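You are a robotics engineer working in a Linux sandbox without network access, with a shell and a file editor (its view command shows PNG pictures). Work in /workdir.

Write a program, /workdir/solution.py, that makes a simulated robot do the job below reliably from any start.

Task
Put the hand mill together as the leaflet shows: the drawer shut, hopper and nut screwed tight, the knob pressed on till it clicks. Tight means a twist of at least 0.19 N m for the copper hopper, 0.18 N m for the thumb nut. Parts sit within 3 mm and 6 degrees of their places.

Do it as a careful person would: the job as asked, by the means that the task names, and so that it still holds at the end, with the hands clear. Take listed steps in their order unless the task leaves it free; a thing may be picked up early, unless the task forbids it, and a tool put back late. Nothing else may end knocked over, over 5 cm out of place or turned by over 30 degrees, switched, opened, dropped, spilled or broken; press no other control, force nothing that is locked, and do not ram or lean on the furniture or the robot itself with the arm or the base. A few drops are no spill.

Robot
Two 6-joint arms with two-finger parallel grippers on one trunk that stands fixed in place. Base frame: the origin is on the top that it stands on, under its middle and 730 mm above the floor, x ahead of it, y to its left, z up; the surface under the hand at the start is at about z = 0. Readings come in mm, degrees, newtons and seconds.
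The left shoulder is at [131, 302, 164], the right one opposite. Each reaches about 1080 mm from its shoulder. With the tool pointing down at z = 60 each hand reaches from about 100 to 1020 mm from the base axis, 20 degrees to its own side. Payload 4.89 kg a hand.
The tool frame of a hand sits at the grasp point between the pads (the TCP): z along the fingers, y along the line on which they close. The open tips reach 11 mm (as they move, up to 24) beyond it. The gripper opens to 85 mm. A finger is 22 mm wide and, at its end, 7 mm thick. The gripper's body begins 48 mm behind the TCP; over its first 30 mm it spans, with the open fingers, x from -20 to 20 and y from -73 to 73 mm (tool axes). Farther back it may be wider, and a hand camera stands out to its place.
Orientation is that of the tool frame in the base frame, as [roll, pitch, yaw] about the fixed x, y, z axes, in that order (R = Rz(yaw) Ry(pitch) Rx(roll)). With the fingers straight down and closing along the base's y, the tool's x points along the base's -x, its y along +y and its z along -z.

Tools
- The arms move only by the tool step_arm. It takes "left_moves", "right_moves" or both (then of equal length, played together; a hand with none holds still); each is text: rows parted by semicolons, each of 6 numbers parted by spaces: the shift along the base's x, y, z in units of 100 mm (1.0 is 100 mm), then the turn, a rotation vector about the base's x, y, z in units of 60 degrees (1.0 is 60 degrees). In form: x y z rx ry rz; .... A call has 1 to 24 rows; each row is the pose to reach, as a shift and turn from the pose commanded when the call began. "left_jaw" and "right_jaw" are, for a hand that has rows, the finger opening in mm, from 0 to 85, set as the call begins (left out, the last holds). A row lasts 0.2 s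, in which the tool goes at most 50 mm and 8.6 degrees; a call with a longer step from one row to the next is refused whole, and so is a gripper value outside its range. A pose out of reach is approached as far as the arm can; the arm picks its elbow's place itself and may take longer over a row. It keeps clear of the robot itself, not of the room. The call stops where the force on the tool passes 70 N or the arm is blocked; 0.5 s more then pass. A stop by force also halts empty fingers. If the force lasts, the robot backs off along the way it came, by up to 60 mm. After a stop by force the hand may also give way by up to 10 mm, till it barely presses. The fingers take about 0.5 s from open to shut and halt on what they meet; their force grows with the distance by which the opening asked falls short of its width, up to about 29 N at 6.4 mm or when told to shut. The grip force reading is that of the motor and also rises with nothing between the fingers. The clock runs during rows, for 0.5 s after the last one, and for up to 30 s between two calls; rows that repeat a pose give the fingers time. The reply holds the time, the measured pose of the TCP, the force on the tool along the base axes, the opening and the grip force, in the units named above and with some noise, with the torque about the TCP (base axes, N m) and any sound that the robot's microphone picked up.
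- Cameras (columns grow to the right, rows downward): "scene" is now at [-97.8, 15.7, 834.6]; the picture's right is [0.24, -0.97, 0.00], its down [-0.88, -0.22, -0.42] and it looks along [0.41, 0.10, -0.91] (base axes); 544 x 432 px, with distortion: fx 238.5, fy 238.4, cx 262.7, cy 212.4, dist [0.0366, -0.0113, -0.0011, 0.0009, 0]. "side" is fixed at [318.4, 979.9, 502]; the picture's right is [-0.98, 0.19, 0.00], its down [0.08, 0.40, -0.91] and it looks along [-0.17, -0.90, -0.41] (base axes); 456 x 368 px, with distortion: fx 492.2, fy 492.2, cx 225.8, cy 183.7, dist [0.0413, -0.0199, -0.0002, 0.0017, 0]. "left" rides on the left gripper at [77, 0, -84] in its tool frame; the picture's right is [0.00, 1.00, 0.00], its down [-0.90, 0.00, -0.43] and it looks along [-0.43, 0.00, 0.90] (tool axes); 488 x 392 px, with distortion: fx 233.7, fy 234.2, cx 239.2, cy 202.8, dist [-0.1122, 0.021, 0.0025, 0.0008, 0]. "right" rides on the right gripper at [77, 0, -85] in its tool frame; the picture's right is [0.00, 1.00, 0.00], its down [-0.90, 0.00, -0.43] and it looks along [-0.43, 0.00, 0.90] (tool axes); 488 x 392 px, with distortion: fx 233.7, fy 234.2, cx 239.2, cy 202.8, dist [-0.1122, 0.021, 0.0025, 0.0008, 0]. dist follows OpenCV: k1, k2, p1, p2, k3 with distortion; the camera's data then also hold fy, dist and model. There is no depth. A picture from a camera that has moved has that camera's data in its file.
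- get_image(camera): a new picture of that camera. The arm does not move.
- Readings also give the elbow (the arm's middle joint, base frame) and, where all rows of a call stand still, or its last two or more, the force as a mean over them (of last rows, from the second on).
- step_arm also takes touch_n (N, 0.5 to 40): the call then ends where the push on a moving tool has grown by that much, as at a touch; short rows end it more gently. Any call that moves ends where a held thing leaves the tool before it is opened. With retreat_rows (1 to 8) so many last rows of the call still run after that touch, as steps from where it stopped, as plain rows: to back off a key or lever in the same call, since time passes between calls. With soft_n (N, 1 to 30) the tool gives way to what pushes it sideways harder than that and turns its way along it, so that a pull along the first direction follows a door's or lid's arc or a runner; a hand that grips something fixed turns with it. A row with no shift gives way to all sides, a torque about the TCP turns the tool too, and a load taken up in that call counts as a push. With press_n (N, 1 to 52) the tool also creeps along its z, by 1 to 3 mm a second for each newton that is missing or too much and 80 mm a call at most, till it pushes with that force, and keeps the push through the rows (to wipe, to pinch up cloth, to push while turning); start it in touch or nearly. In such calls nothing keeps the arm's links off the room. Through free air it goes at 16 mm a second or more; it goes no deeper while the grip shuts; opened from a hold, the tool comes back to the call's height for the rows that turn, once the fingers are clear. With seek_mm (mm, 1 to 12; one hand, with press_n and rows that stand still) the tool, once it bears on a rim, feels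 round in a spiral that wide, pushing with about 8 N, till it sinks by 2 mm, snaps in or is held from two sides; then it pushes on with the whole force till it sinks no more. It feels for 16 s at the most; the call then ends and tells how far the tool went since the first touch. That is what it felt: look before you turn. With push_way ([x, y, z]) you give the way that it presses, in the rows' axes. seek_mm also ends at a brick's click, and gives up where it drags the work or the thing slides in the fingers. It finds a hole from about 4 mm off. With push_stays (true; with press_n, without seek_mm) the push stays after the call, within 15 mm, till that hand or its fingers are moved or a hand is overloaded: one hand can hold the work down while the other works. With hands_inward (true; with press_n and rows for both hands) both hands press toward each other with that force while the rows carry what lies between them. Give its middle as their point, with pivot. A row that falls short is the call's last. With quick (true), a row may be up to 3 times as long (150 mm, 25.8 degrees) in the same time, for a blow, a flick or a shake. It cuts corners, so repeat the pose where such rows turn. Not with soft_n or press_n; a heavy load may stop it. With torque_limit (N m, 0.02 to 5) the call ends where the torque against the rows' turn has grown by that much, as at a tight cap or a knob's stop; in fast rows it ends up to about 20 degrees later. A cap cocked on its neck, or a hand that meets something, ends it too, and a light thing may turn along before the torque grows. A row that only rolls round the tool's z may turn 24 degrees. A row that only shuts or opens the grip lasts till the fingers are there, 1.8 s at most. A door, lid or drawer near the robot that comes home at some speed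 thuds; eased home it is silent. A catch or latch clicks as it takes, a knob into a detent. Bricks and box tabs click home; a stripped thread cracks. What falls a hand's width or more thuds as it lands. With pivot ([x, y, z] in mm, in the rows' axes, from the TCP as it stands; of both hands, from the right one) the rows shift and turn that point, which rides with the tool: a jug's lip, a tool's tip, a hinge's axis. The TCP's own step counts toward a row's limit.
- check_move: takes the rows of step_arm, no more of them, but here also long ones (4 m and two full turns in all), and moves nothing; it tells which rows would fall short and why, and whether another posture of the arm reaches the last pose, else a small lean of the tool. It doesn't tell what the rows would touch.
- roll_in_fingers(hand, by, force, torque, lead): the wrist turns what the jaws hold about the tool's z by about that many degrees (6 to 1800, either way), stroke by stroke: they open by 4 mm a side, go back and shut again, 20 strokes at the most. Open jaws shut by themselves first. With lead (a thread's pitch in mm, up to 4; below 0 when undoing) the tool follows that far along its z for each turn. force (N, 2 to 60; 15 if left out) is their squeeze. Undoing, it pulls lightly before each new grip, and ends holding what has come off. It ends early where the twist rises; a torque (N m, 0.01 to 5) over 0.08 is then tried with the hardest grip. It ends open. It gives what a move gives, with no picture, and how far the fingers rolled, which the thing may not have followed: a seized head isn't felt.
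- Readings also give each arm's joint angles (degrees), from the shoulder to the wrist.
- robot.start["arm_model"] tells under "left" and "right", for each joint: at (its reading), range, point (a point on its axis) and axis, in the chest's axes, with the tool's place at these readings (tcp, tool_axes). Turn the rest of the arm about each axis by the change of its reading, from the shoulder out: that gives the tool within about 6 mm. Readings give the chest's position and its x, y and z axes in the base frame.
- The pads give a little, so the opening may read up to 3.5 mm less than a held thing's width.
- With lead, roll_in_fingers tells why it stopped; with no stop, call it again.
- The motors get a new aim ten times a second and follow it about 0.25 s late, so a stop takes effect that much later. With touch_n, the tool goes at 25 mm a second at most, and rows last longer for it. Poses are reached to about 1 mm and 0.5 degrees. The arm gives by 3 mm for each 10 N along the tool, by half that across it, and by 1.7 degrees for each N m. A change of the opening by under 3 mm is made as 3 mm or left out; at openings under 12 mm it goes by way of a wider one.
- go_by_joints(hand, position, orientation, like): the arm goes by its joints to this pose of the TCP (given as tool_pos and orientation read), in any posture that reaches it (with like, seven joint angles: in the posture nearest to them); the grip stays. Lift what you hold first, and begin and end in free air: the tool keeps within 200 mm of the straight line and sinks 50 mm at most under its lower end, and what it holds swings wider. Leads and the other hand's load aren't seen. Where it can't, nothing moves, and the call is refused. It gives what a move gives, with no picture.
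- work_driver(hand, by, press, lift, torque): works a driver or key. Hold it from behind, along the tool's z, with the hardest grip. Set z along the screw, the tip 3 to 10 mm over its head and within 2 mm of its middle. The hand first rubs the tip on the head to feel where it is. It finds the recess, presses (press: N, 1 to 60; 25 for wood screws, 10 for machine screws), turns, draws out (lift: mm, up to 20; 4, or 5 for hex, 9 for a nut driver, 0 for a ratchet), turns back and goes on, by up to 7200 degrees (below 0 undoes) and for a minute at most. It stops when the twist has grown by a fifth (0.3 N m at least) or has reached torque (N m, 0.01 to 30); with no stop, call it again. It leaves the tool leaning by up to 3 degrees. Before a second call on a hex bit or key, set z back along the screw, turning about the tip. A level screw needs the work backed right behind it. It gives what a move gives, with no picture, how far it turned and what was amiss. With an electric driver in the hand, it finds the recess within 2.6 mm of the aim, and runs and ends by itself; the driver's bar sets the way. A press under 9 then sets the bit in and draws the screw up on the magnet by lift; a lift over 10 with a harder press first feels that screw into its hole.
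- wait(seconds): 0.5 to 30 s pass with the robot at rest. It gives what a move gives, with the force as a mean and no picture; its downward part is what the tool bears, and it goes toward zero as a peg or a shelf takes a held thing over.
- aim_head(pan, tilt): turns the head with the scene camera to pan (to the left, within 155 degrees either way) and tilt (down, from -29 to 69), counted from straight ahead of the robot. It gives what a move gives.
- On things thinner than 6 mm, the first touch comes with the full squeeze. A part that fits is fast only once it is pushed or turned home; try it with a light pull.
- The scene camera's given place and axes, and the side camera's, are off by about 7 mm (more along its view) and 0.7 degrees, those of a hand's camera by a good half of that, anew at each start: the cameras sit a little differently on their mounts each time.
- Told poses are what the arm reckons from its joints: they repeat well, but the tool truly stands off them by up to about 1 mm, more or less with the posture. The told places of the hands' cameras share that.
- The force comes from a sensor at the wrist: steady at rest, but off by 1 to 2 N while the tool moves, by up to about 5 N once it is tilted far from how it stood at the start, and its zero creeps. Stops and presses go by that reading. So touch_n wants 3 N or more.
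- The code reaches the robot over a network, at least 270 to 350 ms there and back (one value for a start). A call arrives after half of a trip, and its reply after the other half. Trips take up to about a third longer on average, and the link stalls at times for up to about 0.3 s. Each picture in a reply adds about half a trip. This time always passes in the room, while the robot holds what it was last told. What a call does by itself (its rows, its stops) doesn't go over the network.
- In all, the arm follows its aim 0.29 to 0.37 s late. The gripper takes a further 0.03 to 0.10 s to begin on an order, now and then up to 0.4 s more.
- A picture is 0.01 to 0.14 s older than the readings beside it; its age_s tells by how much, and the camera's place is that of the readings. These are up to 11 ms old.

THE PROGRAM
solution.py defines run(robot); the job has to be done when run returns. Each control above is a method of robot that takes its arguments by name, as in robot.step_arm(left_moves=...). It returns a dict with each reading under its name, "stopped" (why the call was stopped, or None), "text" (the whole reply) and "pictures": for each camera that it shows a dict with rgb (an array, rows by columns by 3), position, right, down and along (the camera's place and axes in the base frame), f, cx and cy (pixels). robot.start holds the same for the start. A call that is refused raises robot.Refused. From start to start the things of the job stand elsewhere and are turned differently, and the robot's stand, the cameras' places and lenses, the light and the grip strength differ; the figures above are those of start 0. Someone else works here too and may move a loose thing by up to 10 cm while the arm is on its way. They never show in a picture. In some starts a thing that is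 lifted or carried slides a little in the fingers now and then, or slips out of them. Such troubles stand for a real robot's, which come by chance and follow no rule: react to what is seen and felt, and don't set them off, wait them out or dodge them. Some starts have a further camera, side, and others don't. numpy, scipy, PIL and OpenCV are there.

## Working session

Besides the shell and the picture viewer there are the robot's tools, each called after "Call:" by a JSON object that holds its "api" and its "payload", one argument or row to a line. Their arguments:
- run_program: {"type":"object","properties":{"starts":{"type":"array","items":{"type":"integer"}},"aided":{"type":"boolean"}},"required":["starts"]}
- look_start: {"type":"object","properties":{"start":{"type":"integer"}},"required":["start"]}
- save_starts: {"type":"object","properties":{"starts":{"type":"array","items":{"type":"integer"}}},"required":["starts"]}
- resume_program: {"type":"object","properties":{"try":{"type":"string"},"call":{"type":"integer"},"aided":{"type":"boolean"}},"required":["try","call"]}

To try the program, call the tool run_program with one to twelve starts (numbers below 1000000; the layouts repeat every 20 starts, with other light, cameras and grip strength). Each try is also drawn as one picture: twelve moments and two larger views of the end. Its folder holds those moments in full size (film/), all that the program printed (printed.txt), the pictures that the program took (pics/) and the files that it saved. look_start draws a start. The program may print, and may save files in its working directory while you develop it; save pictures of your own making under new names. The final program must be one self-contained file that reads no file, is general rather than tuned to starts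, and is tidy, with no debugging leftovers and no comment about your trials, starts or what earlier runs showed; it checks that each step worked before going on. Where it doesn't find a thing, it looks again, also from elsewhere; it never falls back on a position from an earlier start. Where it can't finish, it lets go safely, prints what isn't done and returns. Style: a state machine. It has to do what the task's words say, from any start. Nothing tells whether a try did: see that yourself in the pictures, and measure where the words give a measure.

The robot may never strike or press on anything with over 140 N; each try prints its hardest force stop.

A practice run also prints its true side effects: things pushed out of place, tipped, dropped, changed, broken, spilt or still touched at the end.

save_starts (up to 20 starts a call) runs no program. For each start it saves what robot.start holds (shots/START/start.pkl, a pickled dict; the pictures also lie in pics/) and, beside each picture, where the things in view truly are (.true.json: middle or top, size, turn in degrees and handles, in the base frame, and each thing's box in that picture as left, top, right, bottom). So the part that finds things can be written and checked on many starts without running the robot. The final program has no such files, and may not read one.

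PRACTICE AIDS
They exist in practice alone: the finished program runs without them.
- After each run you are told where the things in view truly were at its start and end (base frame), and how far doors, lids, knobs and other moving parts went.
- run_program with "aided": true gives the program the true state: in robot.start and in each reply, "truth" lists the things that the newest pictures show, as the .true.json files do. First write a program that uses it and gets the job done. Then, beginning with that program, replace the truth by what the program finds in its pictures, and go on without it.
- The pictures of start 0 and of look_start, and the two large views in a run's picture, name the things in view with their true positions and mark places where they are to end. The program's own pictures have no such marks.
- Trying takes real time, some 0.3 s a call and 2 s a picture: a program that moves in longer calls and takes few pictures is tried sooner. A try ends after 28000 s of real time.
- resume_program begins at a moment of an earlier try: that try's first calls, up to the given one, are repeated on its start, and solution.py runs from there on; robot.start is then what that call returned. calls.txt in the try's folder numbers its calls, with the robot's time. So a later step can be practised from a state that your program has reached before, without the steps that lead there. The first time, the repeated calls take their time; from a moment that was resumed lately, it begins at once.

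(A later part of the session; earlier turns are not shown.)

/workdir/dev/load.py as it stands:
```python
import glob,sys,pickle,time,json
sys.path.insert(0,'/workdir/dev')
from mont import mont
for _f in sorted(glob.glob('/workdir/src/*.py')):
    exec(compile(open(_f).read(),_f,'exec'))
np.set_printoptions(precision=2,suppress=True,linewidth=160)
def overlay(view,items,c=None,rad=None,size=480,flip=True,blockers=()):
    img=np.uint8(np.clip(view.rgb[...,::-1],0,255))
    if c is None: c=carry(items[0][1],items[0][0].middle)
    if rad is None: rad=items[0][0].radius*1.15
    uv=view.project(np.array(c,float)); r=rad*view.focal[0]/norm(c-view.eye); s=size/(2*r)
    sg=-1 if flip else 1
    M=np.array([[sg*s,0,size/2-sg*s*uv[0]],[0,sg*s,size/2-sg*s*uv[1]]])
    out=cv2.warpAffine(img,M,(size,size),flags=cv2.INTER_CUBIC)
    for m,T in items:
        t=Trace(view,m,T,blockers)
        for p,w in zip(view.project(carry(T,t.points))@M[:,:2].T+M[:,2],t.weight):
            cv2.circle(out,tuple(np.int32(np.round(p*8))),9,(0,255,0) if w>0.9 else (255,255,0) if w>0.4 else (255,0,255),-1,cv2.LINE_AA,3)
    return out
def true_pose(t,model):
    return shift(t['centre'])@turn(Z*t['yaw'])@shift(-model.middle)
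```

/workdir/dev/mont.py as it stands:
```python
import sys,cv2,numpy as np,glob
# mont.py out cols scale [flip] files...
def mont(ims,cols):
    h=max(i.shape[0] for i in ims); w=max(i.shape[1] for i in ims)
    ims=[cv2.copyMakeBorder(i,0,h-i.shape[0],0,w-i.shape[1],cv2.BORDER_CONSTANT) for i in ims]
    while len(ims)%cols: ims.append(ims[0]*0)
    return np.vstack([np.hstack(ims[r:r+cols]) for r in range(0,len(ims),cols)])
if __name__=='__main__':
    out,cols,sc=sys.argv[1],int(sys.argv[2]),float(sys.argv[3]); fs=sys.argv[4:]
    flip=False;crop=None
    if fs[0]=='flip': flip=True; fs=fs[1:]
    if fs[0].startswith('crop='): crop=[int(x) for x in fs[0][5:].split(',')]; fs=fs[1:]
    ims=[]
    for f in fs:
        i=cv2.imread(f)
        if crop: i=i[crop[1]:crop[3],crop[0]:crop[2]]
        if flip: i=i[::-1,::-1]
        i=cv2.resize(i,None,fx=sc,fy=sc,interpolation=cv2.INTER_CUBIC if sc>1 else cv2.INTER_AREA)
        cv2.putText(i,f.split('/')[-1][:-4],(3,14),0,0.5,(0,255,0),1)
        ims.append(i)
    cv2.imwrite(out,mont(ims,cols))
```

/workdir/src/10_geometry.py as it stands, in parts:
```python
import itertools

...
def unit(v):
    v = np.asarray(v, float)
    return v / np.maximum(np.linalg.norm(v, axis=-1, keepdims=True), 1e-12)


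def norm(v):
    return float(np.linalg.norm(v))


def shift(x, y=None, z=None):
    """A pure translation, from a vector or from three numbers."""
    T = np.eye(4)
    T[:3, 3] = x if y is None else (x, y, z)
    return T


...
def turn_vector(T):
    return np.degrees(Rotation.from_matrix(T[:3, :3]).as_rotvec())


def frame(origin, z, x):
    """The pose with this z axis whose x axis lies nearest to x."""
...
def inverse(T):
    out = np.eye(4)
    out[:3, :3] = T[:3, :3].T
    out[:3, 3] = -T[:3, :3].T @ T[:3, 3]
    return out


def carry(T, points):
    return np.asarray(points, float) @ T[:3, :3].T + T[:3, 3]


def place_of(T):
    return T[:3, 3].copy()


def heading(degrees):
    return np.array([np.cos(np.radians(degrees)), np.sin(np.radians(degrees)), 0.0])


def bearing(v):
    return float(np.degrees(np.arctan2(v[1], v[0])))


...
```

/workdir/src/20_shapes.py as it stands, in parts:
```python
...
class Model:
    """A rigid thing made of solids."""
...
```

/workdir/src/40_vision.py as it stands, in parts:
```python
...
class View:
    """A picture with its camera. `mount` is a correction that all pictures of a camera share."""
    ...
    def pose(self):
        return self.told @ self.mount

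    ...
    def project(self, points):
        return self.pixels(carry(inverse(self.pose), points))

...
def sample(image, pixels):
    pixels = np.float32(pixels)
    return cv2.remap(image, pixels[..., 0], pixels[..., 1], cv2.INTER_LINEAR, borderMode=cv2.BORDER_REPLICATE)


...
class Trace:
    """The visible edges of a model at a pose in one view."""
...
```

View /workdir/pics/a.png

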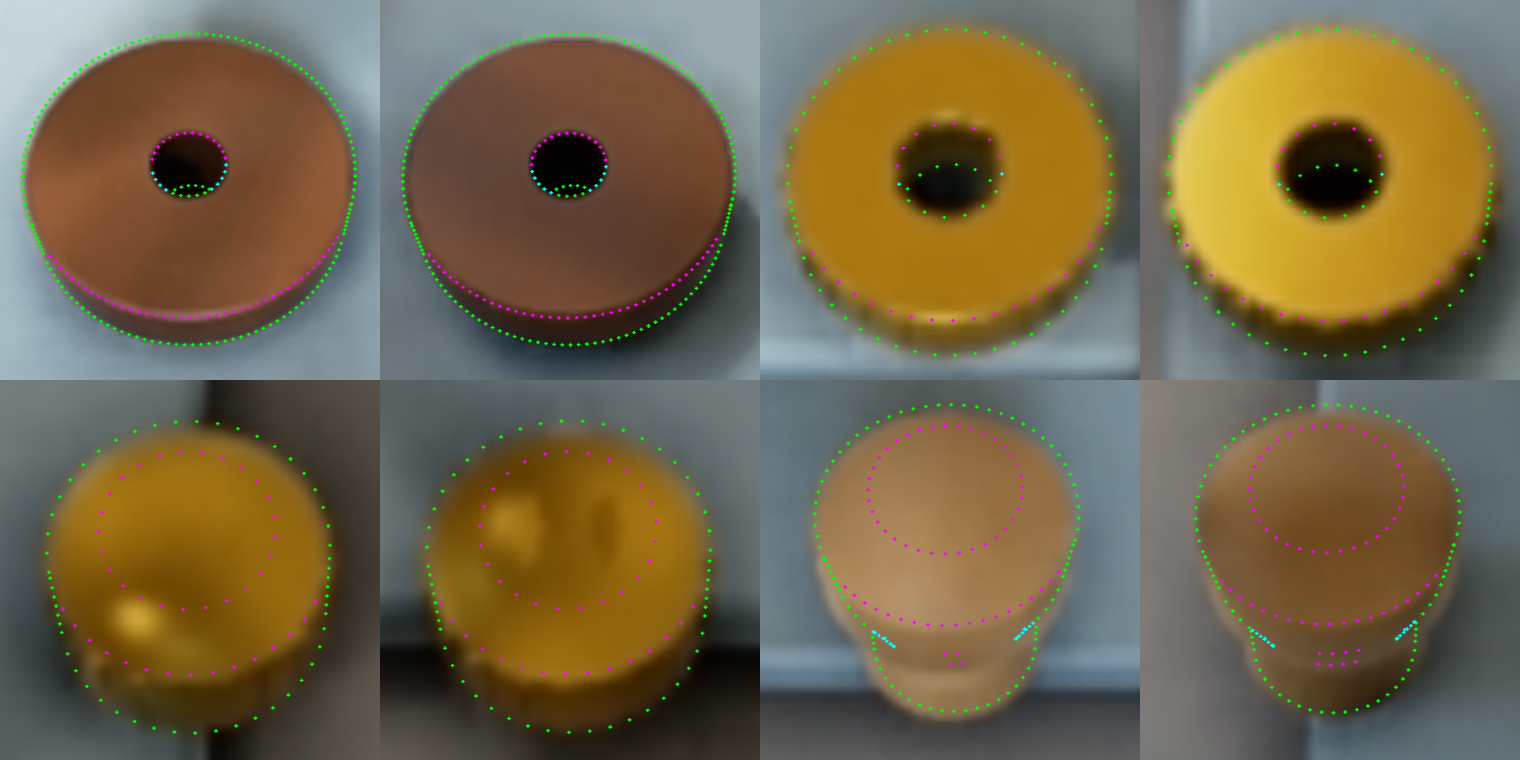

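```bash
cd /workdir; cat > src/30_robot.py <<'EOF'
# ======================================================================================
# The robot's own shape: grippers, arms and the head's pole.
# ======================================================================================

CAMERA_PLACE = np.array([77.0, 0.0, -84.0])   # of a hand's camera, in its tool frame
CAMERA_SIGHT = np.array([-0.428, 0.0, 0.904])
PAD_LENGTH = 37.5


def fingertip(gap):
    """How far the fingertips reach beyond the TCP at this opening."""
    return np.sqrt(57.5 ** 2 - (gap / 2 - 5.5) ** 2) - 33


def link(a, b, half_width, half_depth):
    """A bar of the finger linkage between two (y, z) points."""
    a, b = np.r_[0, a], np.r_[0, b]
    return Box(BLACK, (-half_width, half_width), (-half_depth, half_depth),
               (-half_depth, norm(b - a) + half_depth), frame(a, b - a, X))


@functools.lru_cache(64)
def gripper(gap):
    """The hand with its camera, in the tool frame, at an opening of whole mm."""
    tip, half = fingertip(gap), gap / 2
    swing = np.arcsin((half - 5.5) / 57.5)
    knuckle = np.array([30.6, -83.5]) + 31.7 * np.array([np.cos(0.58 - swing), np.sin(0.58 - swing)])
    solids = [rod(BLACK, 38, -142, -88), Box(BLACK, (-31, 31), (-42, 42), (-90, -62)),
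              Box(BLACK, (68, 100), (-16, 16), (-112, -78)), Box(BLACK, (30, 80), (-10, 10), (-135, -95)),
              Box(BLACK, (-64, -30), (-20, 20), (-112, -70))]
    for side in (-1, 1):
        flip = np.array([side, 1])
        inner, outer = (half + 7.5, tip - 44.5) * flip, (half + 25.5, tip - 51) * flip
        solids += [Box(BLACK, (-11, 11), sorted((side * half, side * (half + 7.5))), (tip - PAD_LENGTH, tip)),
                   link((13.2, -77.5) * flip, inner, 19.5, 6), link(knuckle * flip, outer, 14, 6),
                   link((30.6, -83.5) * flip, knuckle * flip, 14, 6),
                   link((half + 11, tip - 34) * flip, outer, 13.5, 5)]
    return Model(*solids)


POLE = Model(rod(BLACK, 62, 0, 50), Box(BLACK, (-50, 85), (-40, 40), (50, 120)), rod(BLACK, 30, 120, 800))

HAND_BALLS = np.array([(0, 0, -120, 42), (0, 0, -80, 44), (84, 0, -95, 26), (52, 0, -112, 24), (-48, 0, -91, 30)]
                      + [(0, side * y, z, r) for side in (-1, 1) for y, z, r in
                         ((52, -82, 24), (52, -48, 28), (20, -45, 26), (44, -18, 19), (44, 6, 17),
                          (16, -14, 19), (16, 12, 17))], float)


class Linkage:
    """One arm's kinematics. Postures are its six joint angles; the left arm mirrors the right."""

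    # The links as rows of balls: first and last point of the skeleton, radius and number of balls.
    LINKS = [(0, 1, 72, 2), (2, 3, 60, 3), (3, 4, 52, 9), (4, 5, 57, 3), (5, 6, 42, 9), (6, 7, 42, 4),
             (7, 8, 42, 3), (8, 9, 42, 3)]

    def __init__(self, description, chest, side):
        self.side = side
        points = carry(chest, description['point'])[[0, 1, 3, 4, 5, 6]]
        self.base, self.limits = points[0], np.array(description['range'])[[0, 1, 3, 4, 5, 6]]
        across = unit(points[1] - points[0])
        steps = np.diff(points, axis=0)
        self.offsets = steps[:4] @ across
        self.upper, self.fore = np.linalg.norm(steps[1:3] - np.outer(self.offsets[1:3], across), axis=1)
        self.wrist = norm(steps[4]) / np.sqrt(2)
        self.hand = self.wrist + norm(carry(chest, description['tcp']) - points[5])
        self.owner = np.repeat(np.arange(len(self.LINKS) + 1), [n for *_, n in self.LINKS] + [len(HAND_BALLS)])
        self.radii = np.r_[np.array([r for _, _, r, _ in self.LINKS])[self.owner[:-len(HAND_BALLS)]], HAND_BALLS[:, 3]]

    def skeleton(self, postures):
        """For each posture the points along the arm and the tool's pose."""
        pan, lift, elbow, pitch, bend, roll = np.radians(np.atleast_2d(postures)).T[:, :, None]
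        ahead = X * np.cos(pan) + Y * np.sin(pan) * self.side
        left = np.cross(Z, ahead)
        across = left * self.side
        upper, fore, wrist = (ahead * np.sin(a) + Z * np.cos(a)
                              for a in (lift, lift + elbow, lift + elbow - pitch + np.pi / 2))
        z = across * np.cos(bend) + np.cross(left, wrist) * np.sin(bend)
        x = -wrist * np.cos(roll) - np.cross(z, wrist) * np.sin(roll) * self.side
        start = self.base + 0 * ahead
        steps = [across * self.offsets[0], upper * self.upper, across * self.offsets[1], fore * self.fore,
                 across * self.offsets[3], wrist * self.wrist, z * self.wrist]
        points = np.stack([start * (1, 1, 0) + 20 * Z, start - 60 * Z] + list(itertools.accumulate([start] + steps)), 1)
        poses = np.tile(np.eye(4), (len(z), 1, 1))
        poses[:, :3] = np.stack([x, np.cross(z, x), z, points[:, -2] + z * self.hand], 2)
        return points, poses

    def poses(self, postures):
        return self.skeleton(postures)[1]

    def balls(self, postures):
        """For each posture the middles of the balls that cover the arm, and the tool's pose."""
        points, poses = self.skeleton(postures)
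        rows = [points[:, a, None] + np.linspace(0, 1, n)[:, None] * (points[:, b] - points[:, a])[:, None]
                for a, b, _, n in self.LINKS]
        return np.concatenate(rows + [carry_all(poses, HAND_BALLS[:, :3])], 1), poses

    def posture(self, T):
        """The elbow-up posture for a tool pose; None where there is none away from limits and singularities."""
        x, z = T[:3, 0], T[:3, 2]
        centre, offset = place_of(T) - z * self.hand - self.base, self.offsets.sum()
        if norm(centre[:2]) < offset + 40:
            return None
        pan = bearing(centre) - self.side * np.degrees(np.arcsin(offset / norm(centre[:2])))
        ahead, left = heading(pan), heading(pan + 90)
        wrist = unit(np.cross(z, left))
        u, v = (centre - wrist * self.wrist) @ ahead, (centre - wrist * self.wrist) @ Z
        cosine = (u * u + v * v - self.upper ** 2 - self.fore ** 2) / (2 * self.upper * self.fore)
        if not -1 < cosine < 0.96 or abs(z @ left) > 0.93:
            return None
        elbow = np.arccos(cosine)
        lift = np.arctan2(u, v) - np.arctan2(self.fore * np.sin(elbow), self.upper + self.fore * cosine)
        q = np.degrees([np.radians(pan * self.side), lift, elbow, lift + elbow + np.arctan2(wrist[2], wrist @ ahead),
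                        np.arccos(z @ left * self.side), np.arctan2(np.cross(x, wrist) @ z, -x @ wrist) * self.side])
        return q if ((q > self.limits[:, 0] + 3) & (q < self.limits[:, 1] - 3)).all() else None

    def own_room(self, balls):
        """The least distance between the arm's far and near links, for each posture."""
        least = np.inf
        for far, near in ((self.owner >= 5, self.owner <= 2), (self.owner == 8, self.owner == 4)):
            least = np.minimum(least, ball_gap(balls[:, far], self.radii[far], balls[:, near], self.radii[near]))
        return least


def carry_all(poses, points):
    return points @ poses[:, :3, :3].transpose(0, 2, 1) + poses[:, None, :3, 3]


def ball_gap(a, a_radii, b, b_radii):
    """The least distance between two sets of balls, for each posture."""
    squares = (a * a).sum(-1)[..., None] + (b * b).sum(-1)[..., None, :] - 2 * a @ np.swapaxes(b, -1, -2)
    return (np.sqrt(np.maximum(squares, 0)) - a_radii[:, None] - b_radii).min((-1, -2))
EOF
sed -i 's/^import itertools/import functools\nimport itertools/' src/10_geometry.py
cat > dev/t4.py <<'EOF'
from load import *
s=pickle.load(open('/workdir/shots/9/start.pkl','rb'))
def P(p,rpy):
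    T=shift(p); T[:3,:3]=Rotation.from_euler('xyz',rpy,degrees=True).as_matrix(); return T
chest=shift(s['chest position'])
L={h:Linkage(s['arm_model'][h],chest,sd) for h,sd in(('left',-1),('right',1))}
print(vars(L['left']))
S4=pickle.load(open('/workdir/runs/004_start9/shots.pkl','rb'))
for sh in S4[::3]:
    if 'q' not in sh: continue
    q=np.array(sh['q'])[[0,1,3,4,5,6]]; T=shift(sh['p']); T[:3,:3]=sh['R']
    l=L[sh['cam']]; F=l.poses(q)[0]
    qq=l.posture(T)
    print(sh['cam'],place_of(F)-sh['p'],turn_vector(F@inverse(T)),None if qq is None else qq-q, l.own_room(l.balls(q)[0]))
mounts,_,_=pickle.load(open('m9_1.pkl','rb'))
ims=[]
for sh in S4:
    if sh['tag']=='grip':
        T=shift(sh['op']); T[:3,:3]=sh['oR']
        ims.append(overlay(View(sh,mounts[sh['cam']]),[(gripper(round(sh['ogap'])),T)],size=500,rad=130))
print(len(ims))
cv2.imwrite('/workdir/pics/a.png',mont(ims[::max(1,len(ims)//6)][:6],3))
ims=[]
for sh in S4:
    if sh['tag']=='self':
        T=shift(sh['p']); T[:3,:3]=sh['R']; v=View(sh,mounts[sh['cam']]); img=np.uint8(255*(v.rgb[...,::-1]/255)**0.6).copy()
        img=cv2.resize(img,None,fx=1.5,fy=1.5)
        t=Trace(v,gripper(round(sh['gap'])),T)
        for p in v.project(carry(T,t.points)): cv2.circle(img,tuple(np.int32(p*1.5+.25)),1,(0,255,0),-1)
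        ims.append(img[::-1,::-1][:340]); print(sh['cam'],sh['gap'])
cv2.imwrite('/workdir/pics/b.png',mont(ims[:6],2))
EOF
cd dev; python3 t4.py
```

```text
{'side': -1, 'base': array([ 60. , 419.9, 164. ]), 'limits': array([[-170.,  170.],
       [ -95.,  112.],
       [   2.,  164.],
       [ -66.,  273.],
       [-170.,  170.],
       [-175.,  175.]]), 'offsets': array([ 137.97, -130.98,    0.11,  127.05]), 'upper': np.float64(425.0096884512641), 'fore': np.float64(391.9577891327157), 'wrist': np.float64(99.94933716638641), 'hand': np.float64(242.04937235287048), 'owner': array([0, 0, 1, 1, 1, 2, 2, 2, 2, 2, 2, 2, 2, 2, 3, 3, 3, 4, 4, 4, 4, 4, 4, 4, 4, 4, 5, 5, 5, 5, 6, 6, 6, 7, 7, 7, 8, 8, 8, 8, 8, 8, 8, 8, 8, 8, 8, 8, 8, 8, 8,
       8, 8, 8, 8]), 'radii': array([72., 72., 60., 60., 60., 52., 52., 52., 52., 52., 52., 52., 52., 52., 57., 57., 57., 42., 42., 42., 42., 42., 42., 42., 42., 42., 42., 42., 42., 42.,
       42., 42., 42., 42., 42., 42., 42., 44., 26., 24., 30., 24., 28., 26., 19., 17., 19., 17., 24., 28., 26., 19., 17., 19., 17.])}
right [-0.47  0.1  -0.02] [-0.07 -0.03  0.  ] [-0.09 -0.01  0.02  0.04 -0.07 -0.09] [118.5]
right [0.01 0.23 0.45] [ 0.03 -0.03  0.01] [-0.04  0.02  0.05  0.03 -0.01 -0.02] [116.62]
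right [-0.1  -0.13 -0.52] [-0.    0.06 -0.04] [ 0.01 -0.02 -0.04 -0.03  0.05 -0.  ] [73.6]
right [-0.02  0.47  0.52] [0.12 0.04 0.04] [-0.    0.03  0.04 -0.04  0.08  0.05] [77.09]
left [-0.48 -0.27 -0.51] [0.06 0.08 0.  ] [-0.08 -0.08  0.02  0.04  0.   -0.08] [118.55]
left [ 0.09  0.05 -0.09] [-0.02 -0.04  0.01] [-0.01 -0.02 -0.03 -0.09 -0.02 -0.02] [123.66]
left [ 0.16 -0.36  0.49] [-0.06 -0.03 -0.01] [-0.02  0.02  0.06  0.01  0.01  0.  ] [66.85]
left [-0.17  0.26 -0.53] [0.07 0.07 0.05] [-0.   -0.04 -0.01  0.07  0.03 -0.06] [77.22]
right [ 0.08 -0.32  0.32] [ 0.02 -0.05 -0.  ] [0.04 0.03 0.02 0.06 0.02 0.07] [177.07]
left [-0.2  -0.26 -0.08] [0.01 0.08 0.  ] [-0.05 -0.05  0.04  0.07  0.02 -0.05] [118.42]
right [-0.72 -0.09  0.45] [ 0.04 -0.04 -0.05] [-0.03  0.11 -0.07 -0.15 -0.   -0.17] [177.22]
left [-0.21 -0.38 -0.01] [ 0.   0.1 -0. ] [-0.06 -0.07  0.07  0.09  0.04 -0.06] [118.03]
6
left 85.1
left 45.3
left 0.0
left 85.1
left 45.3
left 0.0
```

View /workdir/pics/a.png

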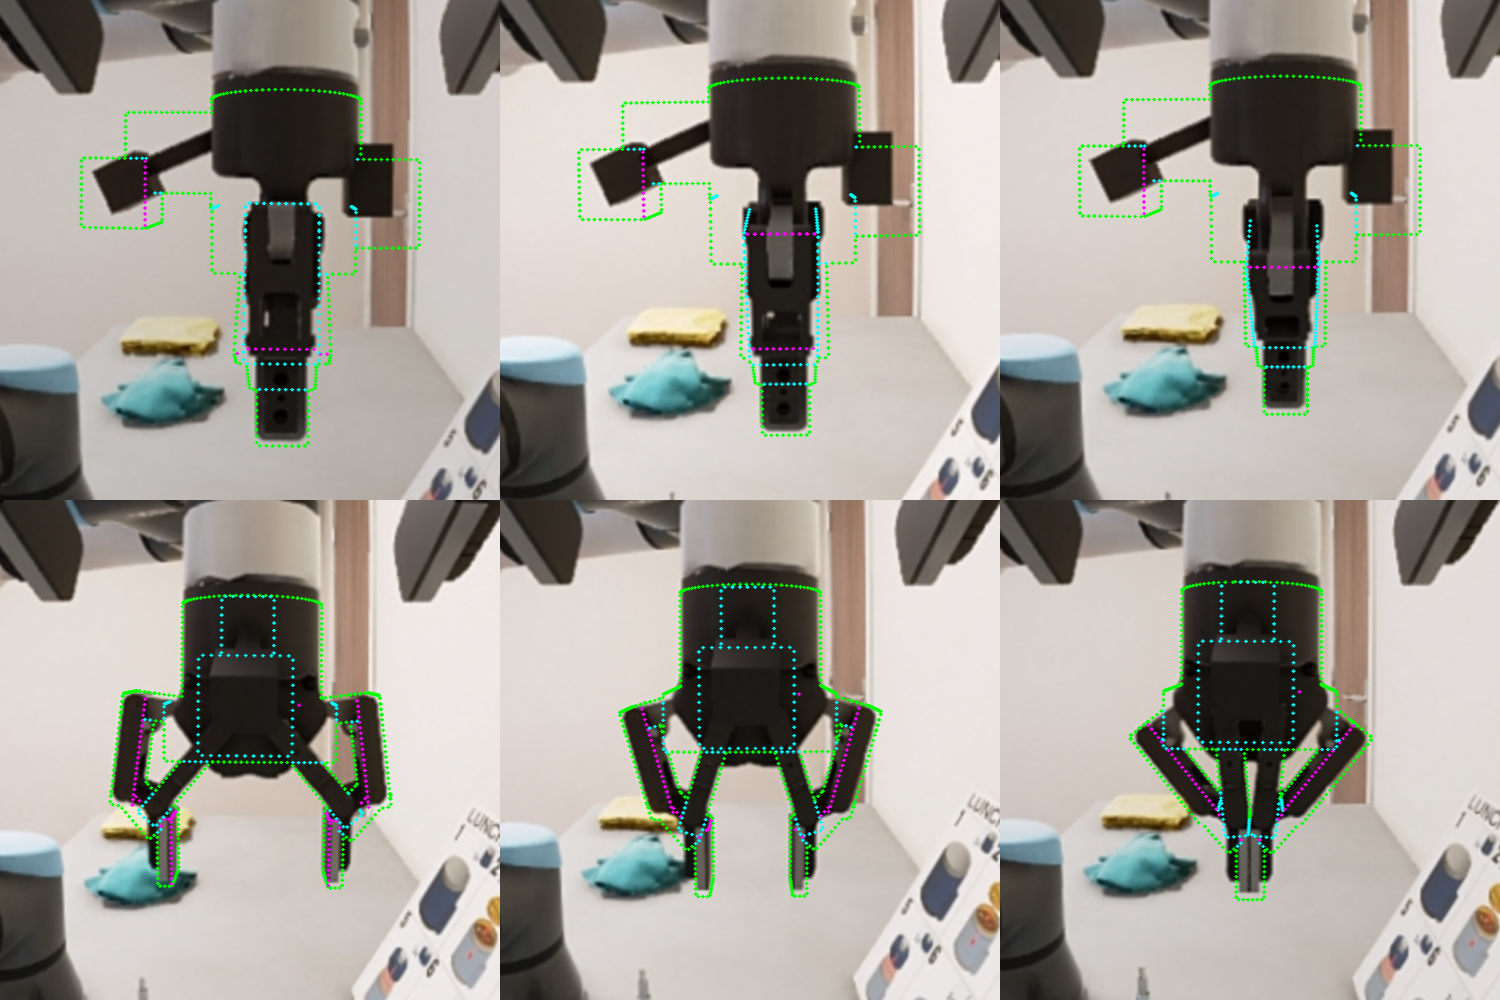

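View /workdir/pics/b.png

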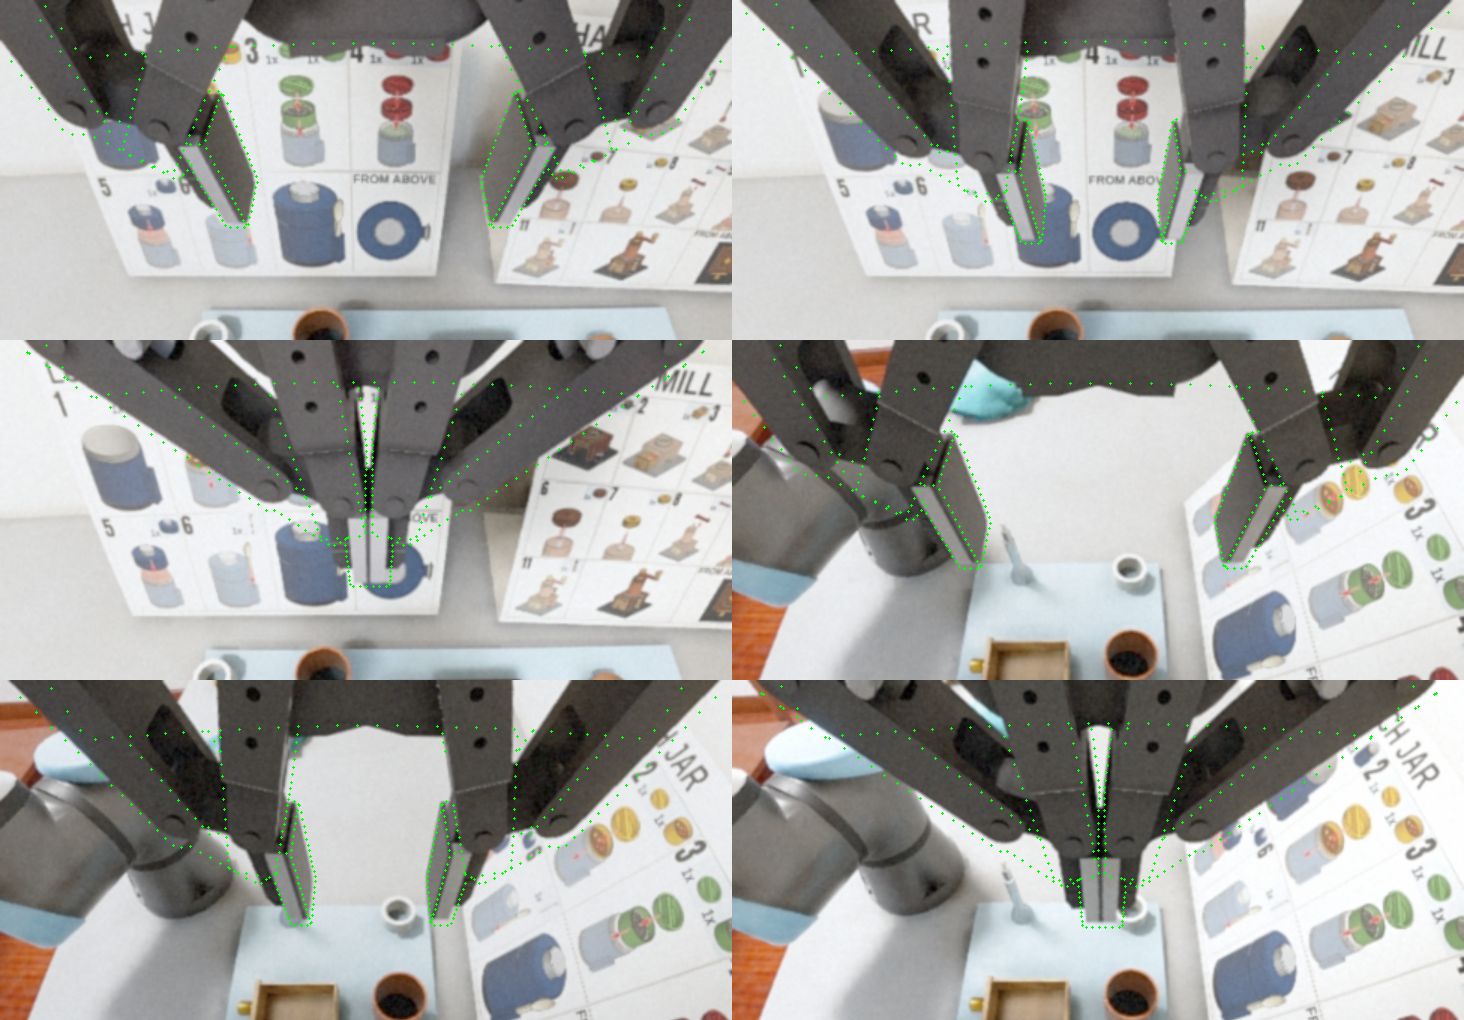

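```bash
cd /workdir; cat > dev/t5.py <<'EOF'
from load import *
ims=[]
for n in (0,5,9,14,10,16):
    s=pickle.load(open(f'/workdir/shots/{n}/start.pkl','rb'))
    v=View(s['pictures']['scene'],np.eye(4))
    xs=np.arange(1100,-400,-3.5); ys=np.arange(1000,-1000,-3.5)
    P=np.stack(np.broadcast_arrays(xs[:,None],ys[None,:],0.),-1)
    img=np.uint8(sample(v.rgb,v.project(P)))[...,::-1].copy()
    for x in range(-200,1100,200): cv2.putText(img,str(x),(0,int((1100-x)/3.5)),0,0.4,(0,0,255)); cv2.line(img,(0,int((1100-x)/3.5)),(600,int((1100-x)/3.5)),(0,200,0),1)
    for y in range(-800,1000,200): cv2.putText(img,str(y),(int((1000-y)/3.5),10),0,0.4,(0,0,255)); cv2.line(img,(int((1000-y)/3.5),0),(int((1000-y)/3.5),600),(0,200,0),1)
    ims.append(img); print(n,s['chest position'],s['arm_model']['left']['point'][0],s['arm_model']['right']['point'][0],list(s['pictures']),s['left_tool_pos'],s['right_tool_pos'])
cv2.imwrite('/workdir/pics/a.png',mont(ims,3))
EOF
cd dev; python3 t5.py
```

```text
0 [0.2, 0.1, 163.9] [60.0, 420.0, 0.0] [60.0, -420.0, 0.0] ['scene', 'right', 'left', 'side'] [428.3, 485.5, 297.7] [474.5, -11.1, 289.3]
5 [0.1, -0.1, 164.0] [60.0, 420.0, 0.0] [60.0, -420.0, 0.0] ['scene', 'right', 'left', 'side'] [559.9, 32.1, 322.6] [584.1, -405.5, 333.3]
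9 [-0.0, -0.1, 164.0] [60.0, 420.0, 0.0] [60.0, -420.0, 0.0] ['scene', 'right', 'left', 'side'] [554.0, 316.5, 266.0] [537.5, -160.7, 367.6]
14 [0.0, 0.1, 163.9] [60.0, 420.0, 0.0] [60.0, -420.0, 0.0] ['scene', 'right', 'left', 'side'] [560.7, 1.4, 324.8] [522.0, -517.3, 357.4]
10 [0.1, -0.1, 164.1] [60.0, 420.0, 0.0] [60.0, -420.0, 0.0] ['scene', 'right', 'left', 'side'] [548.4, 120.6, 353.3] [592.7, -439.6, 304.7]
16 [-0.1, -0.0, 163.9] [60.0, 420.0, 0.0] [60.0, -420.0, 0.0] ['scene', 'right', 'left', 'side'] [582.2, 317.3, 290.1] [554.3, -87.3, 313.3]
```

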